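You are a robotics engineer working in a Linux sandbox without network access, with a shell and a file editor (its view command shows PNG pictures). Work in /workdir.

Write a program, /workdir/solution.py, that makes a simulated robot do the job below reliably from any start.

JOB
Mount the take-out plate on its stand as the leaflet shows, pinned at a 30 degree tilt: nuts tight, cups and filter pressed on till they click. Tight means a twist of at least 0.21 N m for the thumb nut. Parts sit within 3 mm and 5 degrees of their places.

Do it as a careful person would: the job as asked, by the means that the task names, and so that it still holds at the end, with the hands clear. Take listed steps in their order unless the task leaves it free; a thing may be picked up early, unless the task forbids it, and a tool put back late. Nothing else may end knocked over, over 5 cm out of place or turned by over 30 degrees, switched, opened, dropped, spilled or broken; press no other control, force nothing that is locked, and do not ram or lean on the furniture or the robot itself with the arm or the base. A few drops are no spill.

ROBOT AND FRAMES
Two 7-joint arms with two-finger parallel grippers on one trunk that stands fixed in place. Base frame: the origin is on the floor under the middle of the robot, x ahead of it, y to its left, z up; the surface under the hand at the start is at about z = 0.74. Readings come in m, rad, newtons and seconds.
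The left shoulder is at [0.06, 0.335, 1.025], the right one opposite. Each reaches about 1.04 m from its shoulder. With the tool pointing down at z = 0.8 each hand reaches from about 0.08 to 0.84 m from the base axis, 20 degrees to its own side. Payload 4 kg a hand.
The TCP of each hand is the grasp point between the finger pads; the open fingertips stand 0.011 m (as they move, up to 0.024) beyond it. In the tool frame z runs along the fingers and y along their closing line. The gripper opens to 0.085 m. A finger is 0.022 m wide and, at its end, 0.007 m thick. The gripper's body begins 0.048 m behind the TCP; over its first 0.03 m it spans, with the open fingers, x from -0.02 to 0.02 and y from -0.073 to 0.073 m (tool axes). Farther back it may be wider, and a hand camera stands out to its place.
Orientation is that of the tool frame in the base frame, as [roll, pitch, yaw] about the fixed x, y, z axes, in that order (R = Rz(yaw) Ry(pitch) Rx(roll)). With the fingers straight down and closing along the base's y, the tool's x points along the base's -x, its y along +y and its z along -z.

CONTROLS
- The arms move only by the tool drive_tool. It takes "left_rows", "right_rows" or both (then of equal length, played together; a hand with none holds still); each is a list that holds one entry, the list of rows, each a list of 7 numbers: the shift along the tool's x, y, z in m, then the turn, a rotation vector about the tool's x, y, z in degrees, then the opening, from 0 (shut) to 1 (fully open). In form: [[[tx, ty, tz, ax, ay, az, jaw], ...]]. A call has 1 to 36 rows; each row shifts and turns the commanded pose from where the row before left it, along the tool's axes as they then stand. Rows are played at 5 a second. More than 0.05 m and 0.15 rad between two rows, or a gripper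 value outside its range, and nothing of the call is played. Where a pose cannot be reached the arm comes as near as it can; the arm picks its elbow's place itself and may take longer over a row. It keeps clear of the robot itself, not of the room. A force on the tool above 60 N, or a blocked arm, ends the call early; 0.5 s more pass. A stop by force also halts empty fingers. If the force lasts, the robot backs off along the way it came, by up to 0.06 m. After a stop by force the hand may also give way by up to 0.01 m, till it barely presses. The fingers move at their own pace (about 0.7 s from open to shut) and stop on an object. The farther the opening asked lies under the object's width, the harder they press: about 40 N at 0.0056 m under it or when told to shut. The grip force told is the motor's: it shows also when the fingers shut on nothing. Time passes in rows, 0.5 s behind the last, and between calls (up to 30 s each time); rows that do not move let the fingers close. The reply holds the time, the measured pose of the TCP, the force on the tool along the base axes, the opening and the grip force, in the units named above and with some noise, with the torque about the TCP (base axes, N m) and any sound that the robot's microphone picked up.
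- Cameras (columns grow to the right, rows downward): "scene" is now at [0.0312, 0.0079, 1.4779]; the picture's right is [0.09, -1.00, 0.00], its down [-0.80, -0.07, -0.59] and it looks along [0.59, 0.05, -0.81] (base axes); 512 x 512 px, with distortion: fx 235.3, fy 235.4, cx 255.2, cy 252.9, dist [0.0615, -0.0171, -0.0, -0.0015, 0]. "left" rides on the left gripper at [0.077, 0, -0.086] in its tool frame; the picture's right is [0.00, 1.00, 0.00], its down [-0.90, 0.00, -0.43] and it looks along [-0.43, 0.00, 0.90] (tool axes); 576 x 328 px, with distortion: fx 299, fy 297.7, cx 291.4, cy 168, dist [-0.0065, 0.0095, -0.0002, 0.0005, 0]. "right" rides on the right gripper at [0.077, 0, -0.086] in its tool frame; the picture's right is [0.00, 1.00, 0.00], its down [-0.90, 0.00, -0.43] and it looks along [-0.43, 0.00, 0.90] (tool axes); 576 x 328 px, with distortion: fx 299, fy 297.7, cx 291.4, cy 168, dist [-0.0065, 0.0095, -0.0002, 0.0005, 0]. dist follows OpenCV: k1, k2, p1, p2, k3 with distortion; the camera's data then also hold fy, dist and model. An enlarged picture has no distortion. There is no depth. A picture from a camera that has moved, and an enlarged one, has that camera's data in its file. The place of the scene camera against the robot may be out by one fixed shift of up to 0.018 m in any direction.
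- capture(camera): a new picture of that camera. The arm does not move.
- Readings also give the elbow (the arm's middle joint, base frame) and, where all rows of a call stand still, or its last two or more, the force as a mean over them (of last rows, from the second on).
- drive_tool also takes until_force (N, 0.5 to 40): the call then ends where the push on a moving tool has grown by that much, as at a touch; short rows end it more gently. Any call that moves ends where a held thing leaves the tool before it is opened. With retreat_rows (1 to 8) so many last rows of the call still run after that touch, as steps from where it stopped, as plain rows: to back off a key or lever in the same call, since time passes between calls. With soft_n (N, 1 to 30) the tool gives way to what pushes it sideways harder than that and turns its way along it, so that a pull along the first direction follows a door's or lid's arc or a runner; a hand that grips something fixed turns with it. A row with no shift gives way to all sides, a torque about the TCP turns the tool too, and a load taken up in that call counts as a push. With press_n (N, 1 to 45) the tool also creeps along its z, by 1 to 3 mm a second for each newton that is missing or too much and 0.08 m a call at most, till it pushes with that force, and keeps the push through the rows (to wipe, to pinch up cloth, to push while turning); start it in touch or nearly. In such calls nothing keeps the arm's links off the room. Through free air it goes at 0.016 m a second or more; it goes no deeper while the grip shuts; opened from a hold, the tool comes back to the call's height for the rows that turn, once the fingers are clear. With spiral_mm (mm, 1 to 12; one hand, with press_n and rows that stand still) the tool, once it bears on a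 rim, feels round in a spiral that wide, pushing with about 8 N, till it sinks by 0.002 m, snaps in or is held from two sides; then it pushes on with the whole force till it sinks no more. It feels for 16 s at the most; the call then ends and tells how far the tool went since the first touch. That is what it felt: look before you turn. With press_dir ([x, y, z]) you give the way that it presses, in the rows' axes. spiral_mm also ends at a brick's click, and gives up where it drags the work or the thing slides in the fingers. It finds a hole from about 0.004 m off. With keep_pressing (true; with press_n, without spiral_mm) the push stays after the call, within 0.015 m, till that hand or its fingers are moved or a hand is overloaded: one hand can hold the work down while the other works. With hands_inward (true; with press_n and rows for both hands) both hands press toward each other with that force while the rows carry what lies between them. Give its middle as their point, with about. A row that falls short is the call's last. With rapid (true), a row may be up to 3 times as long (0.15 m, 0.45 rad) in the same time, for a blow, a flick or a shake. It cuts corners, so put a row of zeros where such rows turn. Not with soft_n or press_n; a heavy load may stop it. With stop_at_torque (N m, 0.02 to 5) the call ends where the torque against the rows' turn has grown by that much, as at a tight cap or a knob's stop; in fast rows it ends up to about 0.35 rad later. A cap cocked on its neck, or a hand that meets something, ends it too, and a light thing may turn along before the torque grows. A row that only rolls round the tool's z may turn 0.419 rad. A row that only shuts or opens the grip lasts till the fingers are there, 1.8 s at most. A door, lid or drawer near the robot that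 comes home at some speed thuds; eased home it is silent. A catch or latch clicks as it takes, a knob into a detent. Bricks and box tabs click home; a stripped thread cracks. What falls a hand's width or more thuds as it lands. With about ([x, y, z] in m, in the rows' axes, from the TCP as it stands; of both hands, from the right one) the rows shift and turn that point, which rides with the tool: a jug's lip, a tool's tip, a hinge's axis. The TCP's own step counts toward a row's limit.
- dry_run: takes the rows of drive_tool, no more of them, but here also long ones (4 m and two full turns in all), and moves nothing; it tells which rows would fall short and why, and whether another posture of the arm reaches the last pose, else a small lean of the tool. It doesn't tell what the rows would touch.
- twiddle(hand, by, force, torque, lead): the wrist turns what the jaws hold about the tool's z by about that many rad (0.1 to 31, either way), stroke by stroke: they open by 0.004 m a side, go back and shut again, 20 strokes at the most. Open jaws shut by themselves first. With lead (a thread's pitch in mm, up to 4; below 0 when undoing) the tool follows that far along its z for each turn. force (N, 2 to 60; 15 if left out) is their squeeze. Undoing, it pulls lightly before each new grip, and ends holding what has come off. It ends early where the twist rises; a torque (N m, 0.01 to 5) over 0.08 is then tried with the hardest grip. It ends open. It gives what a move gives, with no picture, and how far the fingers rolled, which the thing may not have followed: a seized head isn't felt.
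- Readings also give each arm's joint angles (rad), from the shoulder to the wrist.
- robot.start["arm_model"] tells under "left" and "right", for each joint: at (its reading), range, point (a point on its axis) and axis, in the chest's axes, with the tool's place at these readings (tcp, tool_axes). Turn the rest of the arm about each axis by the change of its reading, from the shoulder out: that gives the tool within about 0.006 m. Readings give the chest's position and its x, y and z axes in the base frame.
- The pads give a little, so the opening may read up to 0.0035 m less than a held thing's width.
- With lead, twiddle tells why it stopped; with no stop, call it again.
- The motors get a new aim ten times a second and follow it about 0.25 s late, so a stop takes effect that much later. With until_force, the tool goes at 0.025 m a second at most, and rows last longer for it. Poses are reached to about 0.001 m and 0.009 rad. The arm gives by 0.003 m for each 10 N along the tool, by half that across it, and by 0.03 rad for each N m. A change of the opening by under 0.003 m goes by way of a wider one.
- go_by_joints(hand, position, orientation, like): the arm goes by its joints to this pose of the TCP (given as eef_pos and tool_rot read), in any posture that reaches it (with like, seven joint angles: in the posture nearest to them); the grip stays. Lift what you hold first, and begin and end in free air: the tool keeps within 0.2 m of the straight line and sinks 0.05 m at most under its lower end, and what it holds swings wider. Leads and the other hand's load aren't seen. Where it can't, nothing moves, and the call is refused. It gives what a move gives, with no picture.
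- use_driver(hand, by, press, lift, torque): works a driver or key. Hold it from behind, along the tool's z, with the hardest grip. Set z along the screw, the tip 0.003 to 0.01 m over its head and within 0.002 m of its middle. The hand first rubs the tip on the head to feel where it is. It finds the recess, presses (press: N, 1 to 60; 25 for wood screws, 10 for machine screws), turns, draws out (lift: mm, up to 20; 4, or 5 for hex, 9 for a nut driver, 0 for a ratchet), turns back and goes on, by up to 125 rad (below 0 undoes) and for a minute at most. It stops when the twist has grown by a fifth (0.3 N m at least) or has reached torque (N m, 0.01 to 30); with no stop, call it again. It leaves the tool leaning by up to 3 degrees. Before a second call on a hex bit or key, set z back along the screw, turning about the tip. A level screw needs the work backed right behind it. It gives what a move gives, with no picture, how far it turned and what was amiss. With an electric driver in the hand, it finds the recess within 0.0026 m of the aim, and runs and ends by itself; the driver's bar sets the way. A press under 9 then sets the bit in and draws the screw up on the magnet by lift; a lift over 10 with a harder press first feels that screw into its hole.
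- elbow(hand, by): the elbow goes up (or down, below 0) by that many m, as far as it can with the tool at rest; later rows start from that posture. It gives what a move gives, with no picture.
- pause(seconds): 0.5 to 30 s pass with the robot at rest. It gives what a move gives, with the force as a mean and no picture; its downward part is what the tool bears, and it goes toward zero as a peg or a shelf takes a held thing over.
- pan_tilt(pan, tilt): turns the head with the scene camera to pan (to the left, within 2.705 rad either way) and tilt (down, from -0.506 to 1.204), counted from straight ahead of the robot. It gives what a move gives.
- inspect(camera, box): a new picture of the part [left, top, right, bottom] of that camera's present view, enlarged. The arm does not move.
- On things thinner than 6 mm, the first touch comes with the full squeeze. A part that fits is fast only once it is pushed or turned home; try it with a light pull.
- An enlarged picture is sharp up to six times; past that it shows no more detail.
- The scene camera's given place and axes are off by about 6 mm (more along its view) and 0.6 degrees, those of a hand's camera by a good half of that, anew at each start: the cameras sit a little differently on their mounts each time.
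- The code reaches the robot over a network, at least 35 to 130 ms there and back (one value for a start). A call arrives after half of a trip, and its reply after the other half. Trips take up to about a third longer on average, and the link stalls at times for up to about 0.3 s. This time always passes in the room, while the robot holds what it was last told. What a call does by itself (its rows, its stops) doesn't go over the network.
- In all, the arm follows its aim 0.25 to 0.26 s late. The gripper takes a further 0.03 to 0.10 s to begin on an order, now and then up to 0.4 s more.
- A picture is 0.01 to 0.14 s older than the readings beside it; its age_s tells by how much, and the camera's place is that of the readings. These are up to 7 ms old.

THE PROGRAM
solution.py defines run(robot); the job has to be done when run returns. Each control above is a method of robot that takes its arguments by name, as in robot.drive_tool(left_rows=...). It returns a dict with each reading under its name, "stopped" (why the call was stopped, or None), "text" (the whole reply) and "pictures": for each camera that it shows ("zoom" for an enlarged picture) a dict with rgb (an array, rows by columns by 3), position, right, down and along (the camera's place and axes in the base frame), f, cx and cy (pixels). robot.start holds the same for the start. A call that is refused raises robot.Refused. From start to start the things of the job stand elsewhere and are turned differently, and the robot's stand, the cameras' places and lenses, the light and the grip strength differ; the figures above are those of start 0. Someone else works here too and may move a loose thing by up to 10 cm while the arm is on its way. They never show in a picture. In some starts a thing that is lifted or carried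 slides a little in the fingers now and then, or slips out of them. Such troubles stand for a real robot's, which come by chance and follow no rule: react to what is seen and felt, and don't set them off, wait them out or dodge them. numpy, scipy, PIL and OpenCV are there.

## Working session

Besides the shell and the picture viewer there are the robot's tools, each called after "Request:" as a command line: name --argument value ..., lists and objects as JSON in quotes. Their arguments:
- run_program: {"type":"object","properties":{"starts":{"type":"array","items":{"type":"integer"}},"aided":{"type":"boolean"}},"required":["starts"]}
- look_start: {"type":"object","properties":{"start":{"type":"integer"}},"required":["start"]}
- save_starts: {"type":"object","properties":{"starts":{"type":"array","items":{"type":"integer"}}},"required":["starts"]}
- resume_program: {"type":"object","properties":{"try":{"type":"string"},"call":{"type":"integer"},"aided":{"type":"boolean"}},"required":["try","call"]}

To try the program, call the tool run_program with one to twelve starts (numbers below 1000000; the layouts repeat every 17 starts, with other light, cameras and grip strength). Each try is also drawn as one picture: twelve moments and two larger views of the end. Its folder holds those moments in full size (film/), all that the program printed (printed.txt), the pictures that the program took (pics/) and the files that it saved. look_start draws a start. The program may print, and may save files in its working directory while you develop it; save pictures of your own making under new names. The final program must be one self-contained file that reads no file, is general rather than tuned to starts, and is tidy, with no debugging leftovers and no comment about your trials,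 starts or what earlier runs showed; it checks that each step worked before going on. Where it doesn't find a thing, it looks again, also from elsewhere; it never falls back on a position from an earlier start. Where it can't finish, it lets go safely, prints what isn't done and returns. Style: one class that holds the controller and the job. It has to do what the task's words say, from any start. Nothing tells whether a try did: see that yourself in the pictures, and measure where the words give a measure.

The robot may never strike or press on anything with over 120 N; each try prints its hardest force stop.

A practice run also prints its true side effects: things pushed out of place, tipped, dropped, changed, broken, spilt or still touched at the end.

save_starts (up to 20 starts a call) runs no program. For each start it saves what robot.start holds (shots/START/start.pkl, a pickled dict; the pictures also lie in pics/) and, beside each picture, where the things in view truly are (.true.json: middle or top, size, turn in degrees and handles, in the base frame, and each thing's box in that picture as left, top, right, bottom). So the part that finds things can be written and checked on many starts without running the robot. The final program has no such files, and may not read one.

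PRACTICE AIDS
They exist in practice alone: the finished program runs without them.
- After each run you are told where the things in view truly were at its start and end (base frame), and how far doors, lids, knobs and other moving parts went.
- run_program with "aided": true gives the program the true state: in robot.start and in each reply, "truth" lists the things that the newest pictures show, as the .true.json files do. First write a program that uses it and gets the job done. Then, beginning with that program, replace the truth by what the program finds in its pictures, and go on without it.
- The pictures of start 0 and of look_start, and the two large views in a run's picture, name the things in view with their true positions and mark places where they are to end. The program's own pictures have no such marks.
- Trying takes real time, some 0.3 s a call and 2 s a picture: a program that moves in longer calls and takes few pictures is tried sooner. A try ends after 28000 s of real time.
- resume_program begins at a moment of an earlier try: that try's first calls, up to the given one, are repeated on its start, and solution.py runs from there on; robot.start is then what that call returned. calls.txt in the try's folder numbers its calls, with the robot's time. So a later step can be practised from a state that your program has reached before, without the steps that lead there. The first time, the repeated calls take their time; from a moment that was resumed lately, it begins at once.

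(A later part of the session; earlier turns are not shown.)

```bash
cd /workdir; cat src/g_handling.py src/h_job.py
```

```text
    # ------------------------------------------------------------ choosing how to hold a part

    def rate(self, hand, tools, ways, gap, solids, part=None, loaded=None):
        """Postures and costs for working at tool poses, coming and going along the ways; minds what lies round a part."""
        balls, costs = hand_balls(gap) * (1, 1, 1, 1.1), np.full(tools.shape[:-2], np.inf)
        angles = np.zeros(costs.shape + (7,))
        path = shift(*np.moveaxis(np.multiply.outer([0, 0.3, 1], np.broadcast_to(ways, costs.shape + (3,))), -1, 0)) @ tools
        slant = angle_between(tools[..., :3, Z], -UP)
        keep = (clearance(tools, balls, solids[:1]).min(-1) > 1.2) & (slant < STEEPEST)
        if keep.any():
            angles[keep], cost = self.effort(hand, tools[keep], None if loaded is None else (angles + loaded)[keep])
            costs[keep] = 0.6 * cost + 0.3 * self.effort(hand, path[-1, keep], angles[keep])[1] + (slant[keep] / 60) ** 4
        keep = np.isfinite(costs)
        if keep.any():
            room = clearance(path[:, keep], balls, solids).min(0)
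            costs[keep] += np.where(room.min(-1) > 1.2, np.maximum(6 + balls[:, 3] / 3 - room, 0).sum(-1) / 25, np.inf)
        if keep.any() and part:
            lifts = shift(*np.multiply.outer(np.linspace(0, 1, 6), ways[keep]).T)
            room = clearance(lifts, part_balls(part.kind, part.pose), self.fixtures()[1:]).min(-1)
            costs[keep] += np.where(room.min(1) > min(3, room[0, 0] - 1), 0, np.inf)
            costs[keep] += np.maximum(0, -clearance(path[:, keep], balls, self.litter(part.sighting.point)).min((0, 2))) / 2
            lowest = carry(path[:2, keep], balls[:, :3]) - balls[:, 3:] * UP
            costs[keep] += crowding(part.frames, lowest).mean(0) @ (0.4 + balls[:, 3] / 10)
        return angles, costs

    def best_carry(self, hand, part, grips, goal):
        """The cheapest way for a hand to take a part with one of the grips to one of a goal's poses."""
        kind, upright = part.kind, abs(part.pose[Z, Z]) > 0.7
        spins = turn(Z, np.arange(0, 360, 15 if upright and kind is not PLATE else 180))
        tools = part.pose @ spins @ grips.poses[:, None]
        pegged = part.pose[Z, Z] > 0.7 and (kind is DOWEL or abs(part.pose[Z, 3] - SUPPORTS[1]) < 1)
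        ways = np.broadcast_to(lifting(part.pose[:3, Z] if pegged else -tools[..., :3, Z]), tools.shape[:2] + (3,))
        angles, taking = self.rate(hand, tools, ways, grips.width + 10, self.solids(), part)
        taking += grips.costs[:, None]
        order = np.argsort(taking.min(1))
        chosen = order[:max(np.isfinite(taking).any(1).sum(), 1)]
        if not goal.final:
            suits = workable(stances(kind) @ grips.poses[chosen, None], grips.width)
            chosen = chosen[np.unique(np.c_[grips.leans[chosen], suits], axis=0, return_index=True)[1]]
        totals = taking[chosen].min(1)[:, None] + goal.costs + 0.5 * (hand != self.hand)
        totals += self.rate(hand, goal.poses @ grips.poses[chosen, None], goal.way, grips.width + 6, self.solids(),
                            loaded=angles[chosen, taking[chosen].argmin(1), None])[1]
        k, target = np.unravel_index(totals.argmin(), totals.shape)
        best = chosen[k], taking[chosen[k]].argmin()
        return SimpleNamespace(cost=totals.min(), hand=hand, pose=part.pose @ spins[best[1]], grip=grips.poses[best[0]],
                               width=grips.width, way=ways[best], goal=goal, target=goal.poses[target])

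    def seating(self, seat):
        """The goal of a part's seat, at every spin that fits."""
        poses = self.place_of(seat) @ turn(Z, np.arange(0, 360, 180 if seat.kind is PLATE else 15))
        return SimpleNamespace(poses=poses, costs=np.zeros(len(poses)), way=(seat.stroke + 45) * poses[0, :3, Z], final=True)

    def resting(self, seat, near):
        """The goal of a bare spot of the table where a seat's part is easy to take again, best standing."""
        kind, cells = seat.kind, CELLS[::3, ::3].reshape(-1, 3)

        def rates(tools):
            ways = lifting(-tools[..., :3, Z])
            return np.array([self.rate(hand, tools, ways, kind.width + 10, self.solids())[1] for hand in self.mounts])

        elbow_room = 10 * cv2.distanceTransform(np.pad(self.bare, 1), cv2.DIST_L2, 5)[1:-1:3, 1:-1:3].ravel()
        points, elbow_room = carry(self.stand, cells[elbow_room > 35]), elbow_room[elbow_room > 35]
        spots = shift(*points.T)[:, None] @ turn(Z, np.arange(0, 360, 30))
        costs = rates(spots[:, ::2] @ shift(z=10) @ turn(Y, 225) @ shift(z=-25)).clip(0, 9).mean(2).min(0)
        costs += (norm(points - near, axis=1) + norm(points - self.stand[:3, 3], axis=1)) / 400
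        costs += np.maximum(0, 80 - elbow_room) / 15
        best = np.argsort(costs)[:15]
        poses = spots[best, :, None] @ stances(kind)
        costs = costs[best, None, None] + angle_between(poses[..., :3, Z], self.place_of(seat)[:3, Z]) / 30
        costs += (np.inf if kind is PIN else 2, 9, 9, 30)
        standing, lying = np.split(rates(poses[:, :, :3, None] @ righting_holds(kind)), [1], axis=3)
        righting = lying if kind is PIN else lying + standing.min((1, 2), keepdims=True)
        costs[..., 1:3] += righting.min((0, 3, 4), initial=18)[..., None]
        return SimpleNamespace(poses=poses.reshape(-1, 4, 4), costs=costs.ravel(), way=LIFT * UP, final=False)

    def plan(self, part, seat):
        """How to take a part to its seat or else, where it lies badly for that, to a better spot."""
        kind, plans = part.kind, []
        stages = [(holds(kind, kind.leans[:2]), True, 4.5)]
        stages += [(holds(kind, kind.leans[2:]), True, 11)] if kind.leans[2:] else []
        stages += [(holds(kind, range(0, 166, 15)), False, 29), (end_holds(kind), False, 0)] if kind is not PLATE else []
        for grips, direct, fair in stages:
            goal = self.seating(seat) if direct else self.resting(seat, part.pose[:3, 3])
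            plans += [self.best_carry(hand, part, grips, goal) for hand in self.mounts]
            plan = min(plans, key=lambda plan: plan.cost)
            if plan.cost < fair + self.attempt / 2:
                break
        self.note("plan", plan=plan, plans=plans)
        if np.isinf(plan.cost):
            part.sighting.failures += 1
            raise RuntimeError(f"no hand can take the {kind.name} where it lies")
        return plan

    # ------------------------------------------------------------ handling parts

    def grip(self, tool, way, width):
        """Goes in gently to a tool pose, and shuts the fingers on something that wide."""
        self.way_out = way
        self.slide(shift(*way / 2) @ tool, 15)
        if self.slide(tool, 4, until_force=6):
            raise RuntimeError("the fingers met something on their way")
        self.open_to(0)
        if abs(self.gap() - width) > 3:
            raise RuntimeError("the fingers did not close on the part")

    def pick(self, part, plan):
        """Makes sure that the part still lies there, and lifts it."""
        kind = part.kind
        self.use(plan.hand)
        self.open_to(plan.width + 10)
        self.hover(plan.pose @ plan.grip, plan.way)
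        view = self.zoom(kind, carry(plan.pose, kind.length / 2 * UP))
        pose = settle([view], kind, plan.pose, self.fixtures(), rise=0.02, rock=0.05)[0]
        self.note("again", kind=kind, pose=pose, prior=plan.pose, score=credit([view], kind, pose, self.fixtures()), views=[view])
        if credit([view], kind, pose, self.fixtures()) < kind.credible - 0.1 or apart(pose, plan.pose) > 6:
            raise RuntimeError(f"the {kind.name} is no longer where it was")
        self.grip(pose @ plan.grip, plan.way, plan.width)
        grip = plan.grip @ shift(*to_step(inv(pose @ plan.grip) @ self.tool())[:3] * (1, 0, 1))
        self.held = SimpleNamespace(kind=kind, pose=inv(grip), origin=pose)
        self.sightings = [sighting for sighting in self.sightings if sighting is not part.sighting]
        self.slide(shift(*plan.way) @ self.aim, 12)
        self.way_out = None

    def let_go(self):
        self.held = None
        if self.opening == 0:
            self.open_to(self.gap() + 6)
        self.back_off()

    def put_down(self, target):
        """Lowers the held part till it touches, and leaves it there."""
        kind = self.held.kind
        self.hover(target @ inv(self.held.pose), LIFT * UP)
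        with contextlib.suppress(RuntimeError):
            self.check_hold()
        self.slide(shift(z=LIFT / 2) @ target @ inv(self.held.pose), 5, until_force=4)
        self.lower()
        self.sighting(kind, carry(target, kind.mark * UP)).trust = 99

    def lower(self):
        self.way_out = LIFT * UP
        self.slide(shift(z=TABLE - self.aim[Z, 3]) @ self.aim, 1.5, until_force=4)
        self.let_go()

    def set_aside(self):
        """Puts the plate back where it lay, or any other held part on a bare spot."""
        kind, target = self.held.kind, self.held.origin
        if kind is not PLATE:
            goal = self.resting(next(seat for seat in SEATS if seat.kind is kind), self.tool()[:3, 3])
            tools = goal.poses @ inv(self.held.pose)
            costs = goal.costs + self.rate(self.hand, tools, goal.way, self.gap() + 6, self.solids(-10), loaded=self.angles())[1]
            target = goal.poses[costs.argmin()]
        self.put_down(target)

    def push(self, axis, force, **options):
        direction = [float(v) for v in -axis @ self.tool()[:3, :3]]
        self.drive(np.zeros((8, 6)), press_n=force, press_dir=direction, **options)

    def insert(self, seat, target, way):
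        """Brings the held part home on its seat, feeling for the way in where it lands on a rim."""
        kind, axis = seat.kind, target[:3, Z]
        self.hover(target @ inv(self.held.pose), way)
        self.check_hold()
        home = target @ inv(self.held.pose)

        def proud():
            return (self.tool() - home)[:3, 3] @ axis

        def seated():
            return self.clicked if kind in (FILTER, CUP) else proud() < 2.5 + THREAD * (kind is NUT)

        self.way_out, self.clicked = way, False
        if not self.slide(shift(*(seat.stroke + 12) * axis) @ home, 5, until_force=5):
            self.slide(shift(*-5 * axis) @ home, 2, until_force=5)
        self.note("in", home=home)
        if proud() > seat.stroke + 7:
            raise RuntimeError(f"something is in the way of the {seat.name}")
        if not seated() and proud() < seat.stroke - 3:
            self.push(axis, 12)
            self.note("in", home=home)
        if not seated():
            self.push(axis, 12, spiral_mm=4)
            self.note("in", home=home)
        if not seated() and kind in (FILTER, CUP):
            self.push(axis, 20)
            self.note("in", home=home)
        if not seated():
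            raise RuntimeError(f"the {seat.name} did not go home")
        if kind is NUT and proud() < THREAD / 3:
            raise RuntimeError(f"the {seat.name} does not meet the thread")
        if kind is NUT:
            self.tighten(target)
        self.done.append(seat)
        self.let_go()

    def tighten(self, place):
        """Runs the nut down its stud till the wrist feels it tight; takes it off again where it jams on the way."""
        rolled, whole = 0.0, 2 * np.pi * THREAD / PITCH
        for angle in (7,) + (31,) * 6:
            stopped = self.command("twiddle", hand=self.hand, by=angle, force=20, torque=TIGHT, lead=PITCH)
            self.opening = self.gap()
            rolled += float(re.search(r"fingers rolled: (\S+)", self.state["text"])[1])
            if stopped and "torque" in stopped:
                if rolled > 0.7 * whole:
                    return
                break
            self.aim = self.tool()
            local = inv(place) @ self.aim
            self.slide(place @ shift(z=local[Z, 3]) @ turn(Z, np.degrees(np.arctan2(local[Y, X], local[X, X]))) @ turn(X, 180), 5)
        self.command("twiddle", hand=self.hand, by=-min(rolled + 7, 31), force=40, lead=-PITCH)
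        self.open_to(0)
        raise RuntimeError("the thumb nut does not run down tight")

    # ------------------------------------------------------------ the leaflet's steps

    def measure_tilt(self):
        views = []
        for _ in range(2):
            if view := self.look(carry(cradle_on(self.stand, self.tilt) @ LEVER, 120 * UP), 220, 45, views):
                views.append(view)
        tilt, share = spot_tilt(views, self.stand)
        self.note("tilt", tilt=tilt, share=share, views=views)
        if share < 0.25:
            raise RuntimeError("the cradle's tilt cannot be made out")
        self.tilt = tilt

    def tilt_cradle(self):
        """Swings the lever till the cradle stands at its angle."""
        if self.attempt:
            self.measure_tilt()
        spin, lean = grid(range(0, 360, 30), (-30, 0, 30)).T
        grips = LEVER @ shift(z=92) @ turn(Z, spin) @ turn(Y, 180 - lean) @ shift(z=-fingertip(KNOB_WIDTH))
        arcs = cradle_on(self.stand, np.linspace(self.tilt, TILT, 16))[:, None] @ grips
        ends, solids = arcs[[0, -1]], self.room() + stand_solids(self.stand, TILT)[:-1]
        costs = {hand: self.rate(hand, ends, -70 * ends[..., :3, Z], 45, solids)[1].sum(0) + abs(lean) / 30 for hand in self.mounts}
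        self.use(min(costs, key=lambda hand: costs[hand].min()))
        arc = arcs[:, costs[self.hand].argmin()]
        self.open_to(45)
        self.hover(arc[0], -70 * arc[0, :3, Z])
        self.grip(arc[0], -70 * arc[0, :3, Z], KNOB_WIDTH)
        self.follow(arc[1:], until_force=25)
        self.tilt, self.way_out = TILT, -70 * self.tool()[:3, Z]
        self.let_go()
        self.measure_tilt()
        if abs(self.tilt - TILT) > 2:
            raise RuntimeError(f"the cradle stands at {self.tilt:.0f} degrees")
        self.tilt = TILT

    def mount(self, seat):
        """Fetches a part for a seat, setting it down on the way where it needs another grip."""
        for _ in range(4):
            if seat in self.done:
                break
            part = self.find(seat.kind)
            plan = self.plan(part, seat)
            self.pick(part, plan)
            if plan.goal.final:
                self.insert(seat, plan.target, plan.goal.way)
            else:
                self.put_down(plan.target)
        if seat not in self.done or not self.in_place(seat):
            self.done = [other for other in self.done if other is not seat]
            raise RuntimeError(f"the {seat.name} is not in its place")

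    def press_pin(self):
        """Pushes the pin fully home with an edge of the shut fingertips, and feels that its knob ends where it should."""
        place = self.place_of(SEATS[0])
        spin, lean = grid(range(0, 360, 15), (-60, -45, 45, 60)).T
        tools = place @ shift(z=PIN.length) @ turn(Z, spin) @ turn(Y, 180 - lean) @ shift(-11 * np.sign(lean), 0, -fingertip(0))
        way, solids = 50 * place[:3, Z], self.room() + self.fixtures(SEATS[0])
        costs = {hand: self.rate(hand, tools, way, 0, solids)[1] + (hand != self.hand) for hand in self.mounts}
        self.use(min(costs, key=lambda hand: costs[hand].min()))
        tool = tools[costs[self.hand].argmin()]
        self.hover(tool, way)
        self.open_to(0)
        self.way_out = way
        self.slide(shift(*way / 4) @ tool, 4, until_force=10)
        touched = self.slide(shift(*-way / 3) @ tool, 1, until_force=8 + 4 * self.attempt)
        self.note("in", home=tool)
        proud = (self.tool() - tool)[:3, 3] @ place[:3, Z]
        self.back_off()
        if not touched or proud > 2:
            raise RuntimeError("the index pin is not fully home")

    def step_back(self):
        self.look(carry(cradle_on(self.stand, TILT), (0, -20, 20)), 260, 30)

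    def recover(self):
        """Backs off, and puts down what the hand still holds or notes where it was lost."""
        if self.held and self.opening == 0 and self.gap() > 3:
            self.back_off()
            self.set_aside()
        elif self.held:
            self.sighting(self.held.kind, np.r_[self.tool()[:2, 3], TABLE + 15]).trust = 99
        self.let_go()

    def persist(self, step, *arguments):
        for self.attempt in range(TRIES):
            try:
                self.recover()
                return step(*arguments)
            except RuntimeError as setback:
                print(f"Setback: {setback}.")
        raise RuntimeError("there were too many setbacks")

    def work(self):
        """Does the leaflet's steps, and then goes over them again to see that everything still sits."""
        self.persist(self.find_stand)
        for hand in reversed(HANDS):
            self.persist(self.calibrate, hand)
        self.persist(self.tilt_cradle)
        for seat in SEATS:
            self.persist(self.mount, seat)
            if seat is SEATS[0] or seat is SEATS[-1]:
                self.persist(self.press_pin)
        self.persist(self.step_back)
        for seat in SEATS[1:]:
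            self.persist(self.mount, seat)

    def run(self):
        try:
            self.work()
        except RuntimeError as setback:
            print(f"Giving up: {setback}.")
        with contextlib.suppress(RuntimeError):
            self.recover()
        with contextlib.suppress(RuntimeError):
            if self.held:
                self.lower()
            self.persist(self.park)
        missing = [seat.name for seat in SEATS if seat not in self.done]
        print("Not done: " + ", ".join(missing) + "." if missing else "The plate is mounted.")

    def note(self, *a, **k):
        pass


def run(robot):
    Job(robot).run()
```

```bash
cd /workdir; cat src/a_geometry.py src/b_robot.py src/c_things.py
```

```text
"""Mounts the take-out plate on its stand, pinned at 30 degrees, in the leaflet's order.

Lengths are in mm, angles in degrees (joint angles in rad), poses are 4 x 4 matrices.
The stand's frame lies on the table under the pivot: x away from the robot, y to its left.
A part's frame lies at the end that goes in first, with z along the part.
"""
import contextlib
import heapq
import itertools
import re
from functools import partial
from types import SimpleNamespace

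import cv2
import numpy as np
from numpy.linalg import inv, norm
from scipy.spatial.transform import Rotation

X, Y, Z = 0, 1, 2
HANDS = ("left", "right")
UP = np.array([0.0, 0.0, 1.0])


# ---------------------------------------------------------------- poses and solids

def unit(v):
    return v / np.maximum(norm(v, axis=-1, keepdims=True), 1e-9)


def shift(x=0.0, y=0.0, z=0.0):
    offset = np.stack(np.broadcast_arrays(x, y, z), -1)
    pose = np.tile(np.eye(4), offset.shape[:-1] + (1, 1))
    pose[..., :3, 3] = offset
    return pose


def turn(axis, degrees):
    angle = np.radians(degrees)
    pose = np.tile(np.eye(4), np.shape(angle) + (1, 1))
    i, j = (axis + 1) % 3, (axis + 2) % 3
    pose[..., i, i] = pose[..., j, j] = np.cos(angle)
    pose[..., j, i], pose[..., i, j] = np.sin(angle), -np.sin(angle)
    return pose


def placed(position, rotation):
    pose = shift(*position)
    pose[:3, :3] = rotation.as_matrix()
    return pose


def pointing(position, axis):
    """A pose with its z along the axis and its y level."""
    axis = unit(np.asarray(axis, float))
    azimuth, slope = np.degrees([np.arctan2(axis[Y], axis[X]), np.arccos(np.clip(axis[Z], -1, 1))])
    return shift(*position) @ turn(Z, azimuth) @ turn(Y, slope)


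def from_step(step):
    """The pose for a shift and a rotation vector in rad."""
    return placed(step[:3], Rotation.from_rotvec(step[3:]))


def to_step(pose):
    return np.r_[pose[:3, 3], Rotation.from_matrix(pose[:3, :3]).as_rotvec()]


def apart(a, b):
    """How far two poses differ, with a degree counted as half a mm."""
    return norm(to_step(inv(a) @ b) * (1, 1, 1, 29, 29, 29))


def spaced(poses, stride, angle):
    """Poses along a path, at most a stride and an angle in rad apart, without its first one."""
    steps = np.array([to_step(inv(a) @ b) for a, b in zip(poses, poses[1:])])
    ends = np.cumsum(np.r_[0, np.maximum(norm(steps[:, :3], axis=1) / stride, norm(steps[:, 3:], axis=1) / angle)])
    stops = np.interp(np.linspace(0, ends[-1], int(ends[-1]) + 2)[1:-1], ends, range(len(poses)))
    return [poses[int(k)] @ from_step(steps[int(k)] * (k % 1)) for k in stops] + [poses[-1]]


def carry(pose, points):
    """Points (n x 3, or one) of a pose's frame, in the frame that the pose is given in."""
    points = np.asarray(points, float)
    moved = np.atleast_2d(points) @ np.swapaxes(pose[..., :3, :3], -1, -2) + pose[..., None, :3, 3]
    return moved[..., 0, :] if points.ndim == 1 else moved


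def angle_between(a, b):
    return np.degrees(np.arccos(np.clip((unit(a) * unit(b)).sum(-1), -1, 1)))


def grid(*values):
    """All combinations of the values, one column for each."""
    return np.array(list(itertools.product(*values)), float)


def block(pose, low, high, rounding=0.0):
    """A box whose upright edges are rounded."""
    low, high = np.array(low, float), np.array(high, float)
    return SimpleNamespace(pose=pose @ shift(*(low + high) / 2), half=abs(high - low) / 2, rounding=rounding)


def drum(pose, radius, bottom, top):
    return block(pose, (-radius, -radius, bottom), (radius, radius, top), radius)


def distance(points, solids):
    """How far each point is from the nearest solid; below zero inside."""
    flat = points.reshape(-1, 3).astype(np.float32)
    least = np.full(len(flat), 1e4, np.float32)
    for solid in solids:
        pose, (a, b, c) = solid.pose.astype(np.float32), solid.half.astype(np.float32)
        x, y, z = abs(pose[:3, :3].T @ (flat - pose[:3, 3]).T)
        side = outside(x - a + solid.rounding, y - b + solid.rounding) - solid.rounding
        least = np.minimum(least, outside(side, z - c))
    return least.reshape(points.shape[:-1])


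def outside(a, b):
    return np.sqrt(np.maximum(a, 0) ** 2 + np.maximum(b, 0) ** 2) + np.minimum(np.maximum(a, b), 0)


def hidden(points, eyes, solids):
    """Whether a solid, taken as a box, lies between each point and its eye."""
    covered = np.zeros(np.broadcast_shapes(np.shape(points), np.shape(eyes))[:-1], bool)
    for solid in solids:
        start = carry(inv(solid.pose), points)
        ray = carry(inv(solid.pose), eyes) - start + 1e-9
        half = solid.half - 1
        first, second = (-half - start) / ray, (half - start) / ray
        enters, leaves = np.minimum(first, second).max(-1), np.maximum(first, second).min(-1)
        covered |= (enters < leaves) & (leaves > 0) & (enters < 1)
    return covered


# ---------------------------------------------------------------- the robot's body

FULL_GAP = 85.0
CAMERA_MOUNT = shift(77, 0, -86) @ turn(Z, 90) @ turn(X, -25.5)
HEAD_POLE = drum(np.eye(4), 70, 0, 1600)
STEEPEST = 65.0
SWIVELS = np.radians(np.arange(-75, 76, 15))


def fingertip(gap):
    """How far the fingertips stand beyond the TCP."""
    return np.sqrt(57.5 ** 2 - (gap / 2 - 5.5) ** 2) - 33


def hand_balls(gap):
    """Balls (x, y, z, radius) that cover the fingers, the gripper, its camera and the wrist."""
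    half, tip = gap / 2, fingertip(gap)
    finger = [(x, half + y, tip, 0) for x in (-11, 0, 11) for y in (0, 7)]
    finger += [(x, half + y, tip - z, 3.5) for x in (-8, 0, 8) for y, z in ((3.5, 4), (11, 8))]
    finger += [(x, half + 7.5, tip - z, 7) for x in (-5, 5) for z in (14, 22, 30, 39)]
    finger += [(x, half + 13, tip - 52, 14) for x in (-5, 5)]
    finger += list(np.linspace((0, half + 13, tip - 52, 16), (0, 44 + half / 5, -75, 22), 4)[1:])
    finger += [(0, 20, -72, 24), (58, 26, -155, 28)]
    body = [(0, 0, -110, 44), (0, 0, -145, 46), (79, 0, -99, 27), (50, 0, -115, 20), (-38, 0, -102, 25),
            (0, 0, -190, 50), (0, 0, -245, 52), (0, 0, -310, 70)]
    return np.vstack([finger, np.array(finger) * (1, -1, 1, 1), body])


def finger_solids(tool, gap):
    """The fingers as their own hand's camera sees them."""
    half, tip = gap / 2, fingertip(gap)
    boxes = [((-11.7, half - 0.5, tip - 45), (11.7, half + 8, tip + 0.7)), ((-12, half, tip - 45), (9, half + 14, tip - 6)),
             ((-15, half, -60), (15, half + 30, tip - 39)), ((-20, 0, -70), (20, 75, tip - 55))]
    return [block(tool @ turn(Z, side), *box) for side in (0, 180) for box in boxes]


def make_arm(model, chest, tool):
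    """An arm's chain of joints from the robot's own account of it."""
    points = carry(chest, 1000 * np.array(model["point"]))
    axes = unit(np.array(model["axis"]) @ chest[:3, :3].T)
    joints = [np.eye(4)] + [pointing(p, a) for p, a in zip(points, axes)] + [tool]
    spans = (np.diff([points[0], points[1], points[3], points[5], tool[:3, 3]], axis=0) * axes[::2]).sum(1)
    signs = np.ones(7)
    signs[::2] = np.sign(spans)
    chain = np.eye(4)
    for k, angle in enumerate(np.degrees(signs * model["at"])):
        chain = chain @ turn(Y if k % 2 else Z, angle)
    rest = inv(chain) @ tool
    return SimpleNamespace(links=[inv(a) @ b for a, b in zip(joints, joints[1:])], at=np.array(model["at"]),
                           limits=np.array(model["range"]).T, shoulder=points[0] + spans[0] * axes[0],
                           lengths=abs(spans[1:]), signs=signs, roll=np.arctan2(rest[Y, X], rest[X, X]))


def joint_frames(arm, angles):
    """The poses of the seven joints and, last, of the tool."""
    frames = [np.eye(4)]
    for k in range(7):
        frames.append(frames[-1] @ arm.links[k] @ turn(Z, np.degrees(angles[..., k] - arm.at[k])))
    return np.stack(frames[1:] + [frames[-1] @ arm.links[7]])


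def solve_joints(arm, pose, angles):
    """Joint angles near the given ones that bring the tool as near as they can to the pose."""
    for _ in range(15):
        frames = joint_frames(arm, angles)
        local = inv(frames[7]) @ frames[:7]
        jacobian = np.hstack([np.cross(local[:, :3, 3], local[:, :3, Z]), 300 * local[:, :3, Z]]).T
        miss = to_step(inv(frames[7]) @ pose) * (1, 1, 1, 300, 300, 300)
        step = jacobian.T @ np.linalg.solve(jacobian @ jacobian.T + 200 * np.eye(6), miss)
        angles = np.clip(angles + step / max(1, 4 * abs(step).max()), arm.limits[0] + 0.1, arm.limits[1] - 0.1)
    return angles


def postures(arm, poses, near, tie):
    """For each tool pose the easiest posture, tied so strongly to a near one, and its cost, infinite out of reach."""
    upper, fore, hand = arm.lengths
    wrist = carry(poses, (0, 0, -hand)) - arm.shoulder
    span = norm(wrist, axis=1, keepdims=True)
    along = np.minimum((upper ** 2 + span ** 2 - fore ** 2) / (2 * span), upper)
    side = unit(np.cross(wrist, UP))
    bend = np.cos(SWIVELS)[:, None, None] * np.cross(side, unit(wrist)) + np.sin(SWIVELS)[:, None, None] * side
    elbow = along * unit(wrist) + np.sqrt(upper ** 2 - along ** 2) * bend
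    chain, angles = np.eye(4), []
    for link in (unit(elbow), unit(wrist - elbow), poses[:, :3, Z], poses[:, :3, X]):
        x, y, z = np.moveaxis((link[..., None, :] @ chain[..., :3, :3])[..., 0, :], -1, 0)
        angles += [np.arctan2(y, x), np.arccos(np.clip(z, -1, 1))]
        chain = chain @ turn(Z, np.degrees(angles[-2])) @ turn(Y, np.degrees(angles[-1]))
    angles = np.stack(angles[:6] + [angles[6] - arm.roll], -1)
    for k in (1, 5):
        flipped = angles.copy()
        flipped[..., k] *= -1
        flipped[..., [k - 1, k + 1]] += np.pi
        angles = np.concatenate([angles, flipped])
    angles = (angles * arm.signs + np.pi) % (2 * np.pi) - np.pi
    room = np.minimum(angles - arm.limits[0], arm.limits[1] - angles)
    cost = (6 * (np.maximum(0.55 - room, 0) ** 2).sum(-1) + 0.6 * np.tile(SWIVELS, 4)[:, None] ** 2
            + 3 * np.maximum(0.4 - abs(angles[..., 5]), 0) + 0.08 * (angles[..., [2, 4]] ** 2).sum(-1)
            + tie * norm((angles - near) * (1, 1, 1, 1, 1, 1, 0.5), axis=-1))
    cost[(room.min(-1) < 0.15) | (abs(angles[..., [2, 4]]).max(-1) > 2)] = np.inf
    best, each = cost.argmin(0), np.arange(len(poses))
    return angles[best, each], cost[best, each]


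def clearance(poses, balls, solids):
    """How far from the solids each ball is that rides with each pose."""
    return distance(carry(poses, balls[:, :3]), solids) - balls[:, 3]


def link_points(frames):
    """Points along the upper arm and the forearm."""
    shoulder, elbow, wrist = frames[[1, 3, 5]][..., :3, 3]
    return np.concatenate([np.linspace(shoulder, elbow, 6), np.linspace(elbow, wrist, 5)[1:]])


# ---------------------------------------------------------------- the things of the job

TABLE = 740.0
SUPPORTS = TABLE + np.array([0, 10])
TRAYS, CLUTTER, LIFT = 20.0, 40.0, 60.0
TILT = 30.0
PIVOT = shift(z=95)
GREEN_BOXES = [((-80, -170, 0), (60, 170, 12)), ((-75, -156, 12), (35, -140, 115)), ((-35, 140, 12), (35, 156, 115))]
CRADLE_BOXES = [((-26, -138, -14), (26, 138, 0)), ((-68, -168, -8), (14, -158, 16)),
                ((-20, 126, 0), (20, 138, 18)), ((-20, -138, 0), (20, -126, 18))]
BOLTS = shift(*grid((-62, 42), (-110, 110), (12,)).T)
LEVER = shift(0, 165, -4) @ turn(Y, 18)
KNOB, KNOB_WIDTH = ((80, 6), (87, 11.5), (111, 11.5), (118, 7.5)), 24.0
THREAD, PITCH, TIGHT = 8.0, 1.25, 0.3
LEAFLET_LEAN = turn(Y, 28)


def cradle_on(stand, tilt):
    """The middle of the cradle's top face."""
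    return stand @ PIVOT @ turn(Y, -tilt) @ shift(z=-4)


def stand_solids(stand, tilt):
    """The stand with its cradle and studs; the lever comes last."""
    cradle = cradle_on(stand, tilt)
    return ([block(stand, *box) for box in GREEN_BOXES] + [block(cradle, *box) for box in CRADLE_BOXES]
            + [drum(cradle @ shift(y=y), 4, 0, 21) for y in (-42, 42)]
            + [drum(stand @ bolt, 5, 0, 5) for bolt in BOLTS]
            + [drum(cradle @ LEVER, 12.5, -12, 119)])


def round_kind(name, colour, profile, grip, width, mark, leans, bores=(), credible=0.55):
    """A round part by its (height, radius) profile.

    It is gripped between two heights, with the tool leaning from its axis by one of the leans when it is fitted.
    Its colour shows most at the height of its mark. A fit to pictures counts from the credible score on.
    """
    return SimpleNamespace(name=name, colour=colour, profile=profile, grip=grip, width=width, mark=mark, leans=leans,
                           bores=dict(bores), credible=credible, length=profile[-1][0], radius=max(r for _, r in profile))


PIN = round_kind("index pin", "red", ((0, 3), (2, 4), (25, 4), (25, 10.2), (51.5, 10.2), (53, 8.6)),
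                 grip=(25, 53), width=20, mark=39, leans=(75, 90, 60, 45))
NUT = round_kind("thumb nut", "brass", ((0, 9), (5, 9), (6, 13.5), (17, 13.2)),
                 grip=(5, 17), width=28, mark=10, leans=(0,), bores={0: 4.2, 17: 4.2})
DOWEL = round_kind("dowel", "grey", ((0, 3), (2, 4), (18, 4), (18, 7), (34, 7)),
                   grip=(18, 34), width=14, mark=32, leans=(0, 15, 30, 45, 60), credible=0.45)
FILTER = round_kind("filter", "blue", ((0, 11), (26, 11), (28, 9)),
                    grip=(2, 26), width=22, mark=14, leans=(0, 15, 30, 45, 60), bores={0: 4})
CUP = round_kind("cup", "black", ((0, 8), (9.3, 8), (12.5, 10.4), (16, 7.8), (19.5, 10.4), (21.9, 8.1), (27, 11.1)),
                 grip=(10, 27), width=20, mark=14, leans=(0, 15, 30, 45, 60))
PLATE = SimpleNamespace(name="plate", colour="grey", width=54, mark=8, leans=(0,), credible=0.6, length=8, radius=130)
PLATE_RIM = np.array([(27, -58), (27, 58), (50, 86), (50, 119), (-50, 119), (-50, 86),
                      (-27, 58), (-27, -58), (-50, -86), (-50, -119), (50, -119), (50, -86)], float)
NIPPLES = np.vstack([(0, 0, 12), grid((-35, 0, 35), (-103, 103), (12,))])
PLATE_BALLS = np.vstack([grid((-45, 0, 45), (-114, -88, 88, 114), (4,), (7,)), grid((-23, 23), (-55, 0, 55), (4,), (5,))])


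def make_seat(kind, pose, stroke, name):
    """A part's place on the cradle; the part can first touch it a stroke away."""
    return SimpleNamespace(name=name, kind=kind, pose=pose, stroke=stroke)


SIDES = (("left", 1), ("right", -1))
SEATS = ([make_seat(PIN, shift(-55, -143, 4) @ turn(X, 90), 25, "index pin"), make_seat(PLATE, np.eye(4), 21, "plate")]
         + [make_seat(NUT, shift(0, 42 * y, 8), 13, f"{side} thumb nut") for side, y in SIDES]
         + [make_seat(DOWEL, shift(0, 73 * y, -10), 18, f"{side} dowel") for side, y in SIDES]
         + [make_seat(FILTER, shift(0, 0, 12), 10, "filter")]
         + [make_seat(CUP, shift(x, 103 * y, 12), 10, f"{row} {side} cup")
            for side, y in SIDES for row, x in (("middle", 0), ("front", -35), ("rear", 35))])
KINDS = (PIN, PLATE, NUT, DOWEL, FILTER, CUP)


def part_solids(kind, pose):
    if kind is PLATE:
        ends = [block(pose @ turn(Z, end), (-half, start, 0), (half, 119, 8))
                for end in (0, 180) for half, start in ((27, 0), (39, 64), (50, 78))]
        return ends + [drum(pose @ shift(*p), r, -4, top) for p in NIPPLES for r, top in ((8, 0), (4, 10))]
    return [drum(pose, kind.profile[1][1], 0, kind.length), drum(pose, kind.radius, kind.grip[0], kind.length)]


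def part_balls(kind, pose):
    balls = PLATE_BALLS if kind is PLATE else np.array([(0, 0, z, r) for z, r in kind.profile])
    return np.c_[carry(pose, balls[:, :3]), balls[:, 3]]


def holds(kind, leans):
    """Ways to hold a part: the tool's poses in its frame, how far they lean from its axis, and their costs."""
    tip = fingertip(kind.width)
    if kind is PLATE:
        poses = shift(z=tip + np.array([0, 2.5])) @ turn(Z, 90) @ turn(Y, 180)
        return SimpleNamespace(poses=poses, leans=np.zeros(2), costs=np.array([0, 4]), width=kind.width)
    lean, bite, aside = grid(np.unique(np.outer(leans, (-1, 1))), range(-4, 9, 2), range(-9, 10, 3)).T
    poses = shift(z=np.mean(kind.grip)) @ turn(Y, 180 - lean) @ shift(aside, 0, bite - tip)
    x, _, z = np.moveaxis(carry(inv(poses), np.linspace(*kind.grip, 20)[:, None] * UP), -1, 0)
    clasped = np.clip(np.minimum(11 - abs(x), tip - z) / 6, 0, 1).mean(1) * np.ptp(kind.grip)
    costs = np.maximum(min(np.ptp(kind.grip), 18) - 3 - clasped, 0) / 3 + 1.5 * np.maximum(6 - clasped, 0)
    costs += abs(aside) / 9 + abs(abs(lean) - kind.leans[0]) / 20
    keep = (clasped > 3) & ((lean != 0) | (aside == 0))
    return SimpleNamespace(poses=poses[keep], leans=lean[keep], costs=costs[keep], width=kind.width)


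def stances(kind):
    """A round part's poses on the ground: standing, lying on either side, and upside down."""
    lying = shift(z=kind.width / 2) @ turn(Y, 90) @ turn(Z, [0, 180]) @ shift(z=-kind.mark)
    return np.array([np.eye(4), *lying, shift(z=kind.length) @ turn(Y, 180)])


def workable(tools, width):
    """Whether the hand comes from above and keeps off the ground, at tool poses over the ground."""
    balls = hand_balls(width + 10)
    lowest = (carry(tools, balls[:, :3])[..., Z] - 1.1 * balls[:, 3]).min(-1)
    return (lowest > 2) & (angle_between(tools[..., :3, Z], -UP) < STEEPEST)


def lifting(directions):
    """Ways off the ground along the directions."""
    return LIFT * directions / np.maximum(directions[..., 2:], 0.6)


def righting_holds(kind):
    """The best holds, one for each lean, that take a lying part so that it can be stood up or, the pin, fitted."""
    grips = holds(kind, range(30, 91, 15))
    order = np.argsort(grips.costs)
    suits = workable(stances(kind) @ grips.poses[order, None], kind.width)
    order = order[suits[:, 1:3].any(1) & (suits[:, 0] | (kind is PIN))]
    return grips.poses[order[np.unique(grips.leans[order], return_index=True)[1]]]


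def end_holds(kind):
    """Ways to hold a lying part between its two ends, for when there is no room for a finger at its side."""
    lean, side, bite, aside = grid(range(-60, 61, 15), (-90, 90), (3, 5, 8), (-7, 0, 7)).T
    poses = (shift(z=kind.length / 2) @ turn(Z, lean) @ turn(Y, 90) @ turn(Z, side)
             @ shift(aside, 0, bite - fingertip(kind.length)))
    return SimpleNamespace(poses=poses, leans=lean, costs=16 - bite / 2 + abs(aside) / 5, width=kind.length)
```

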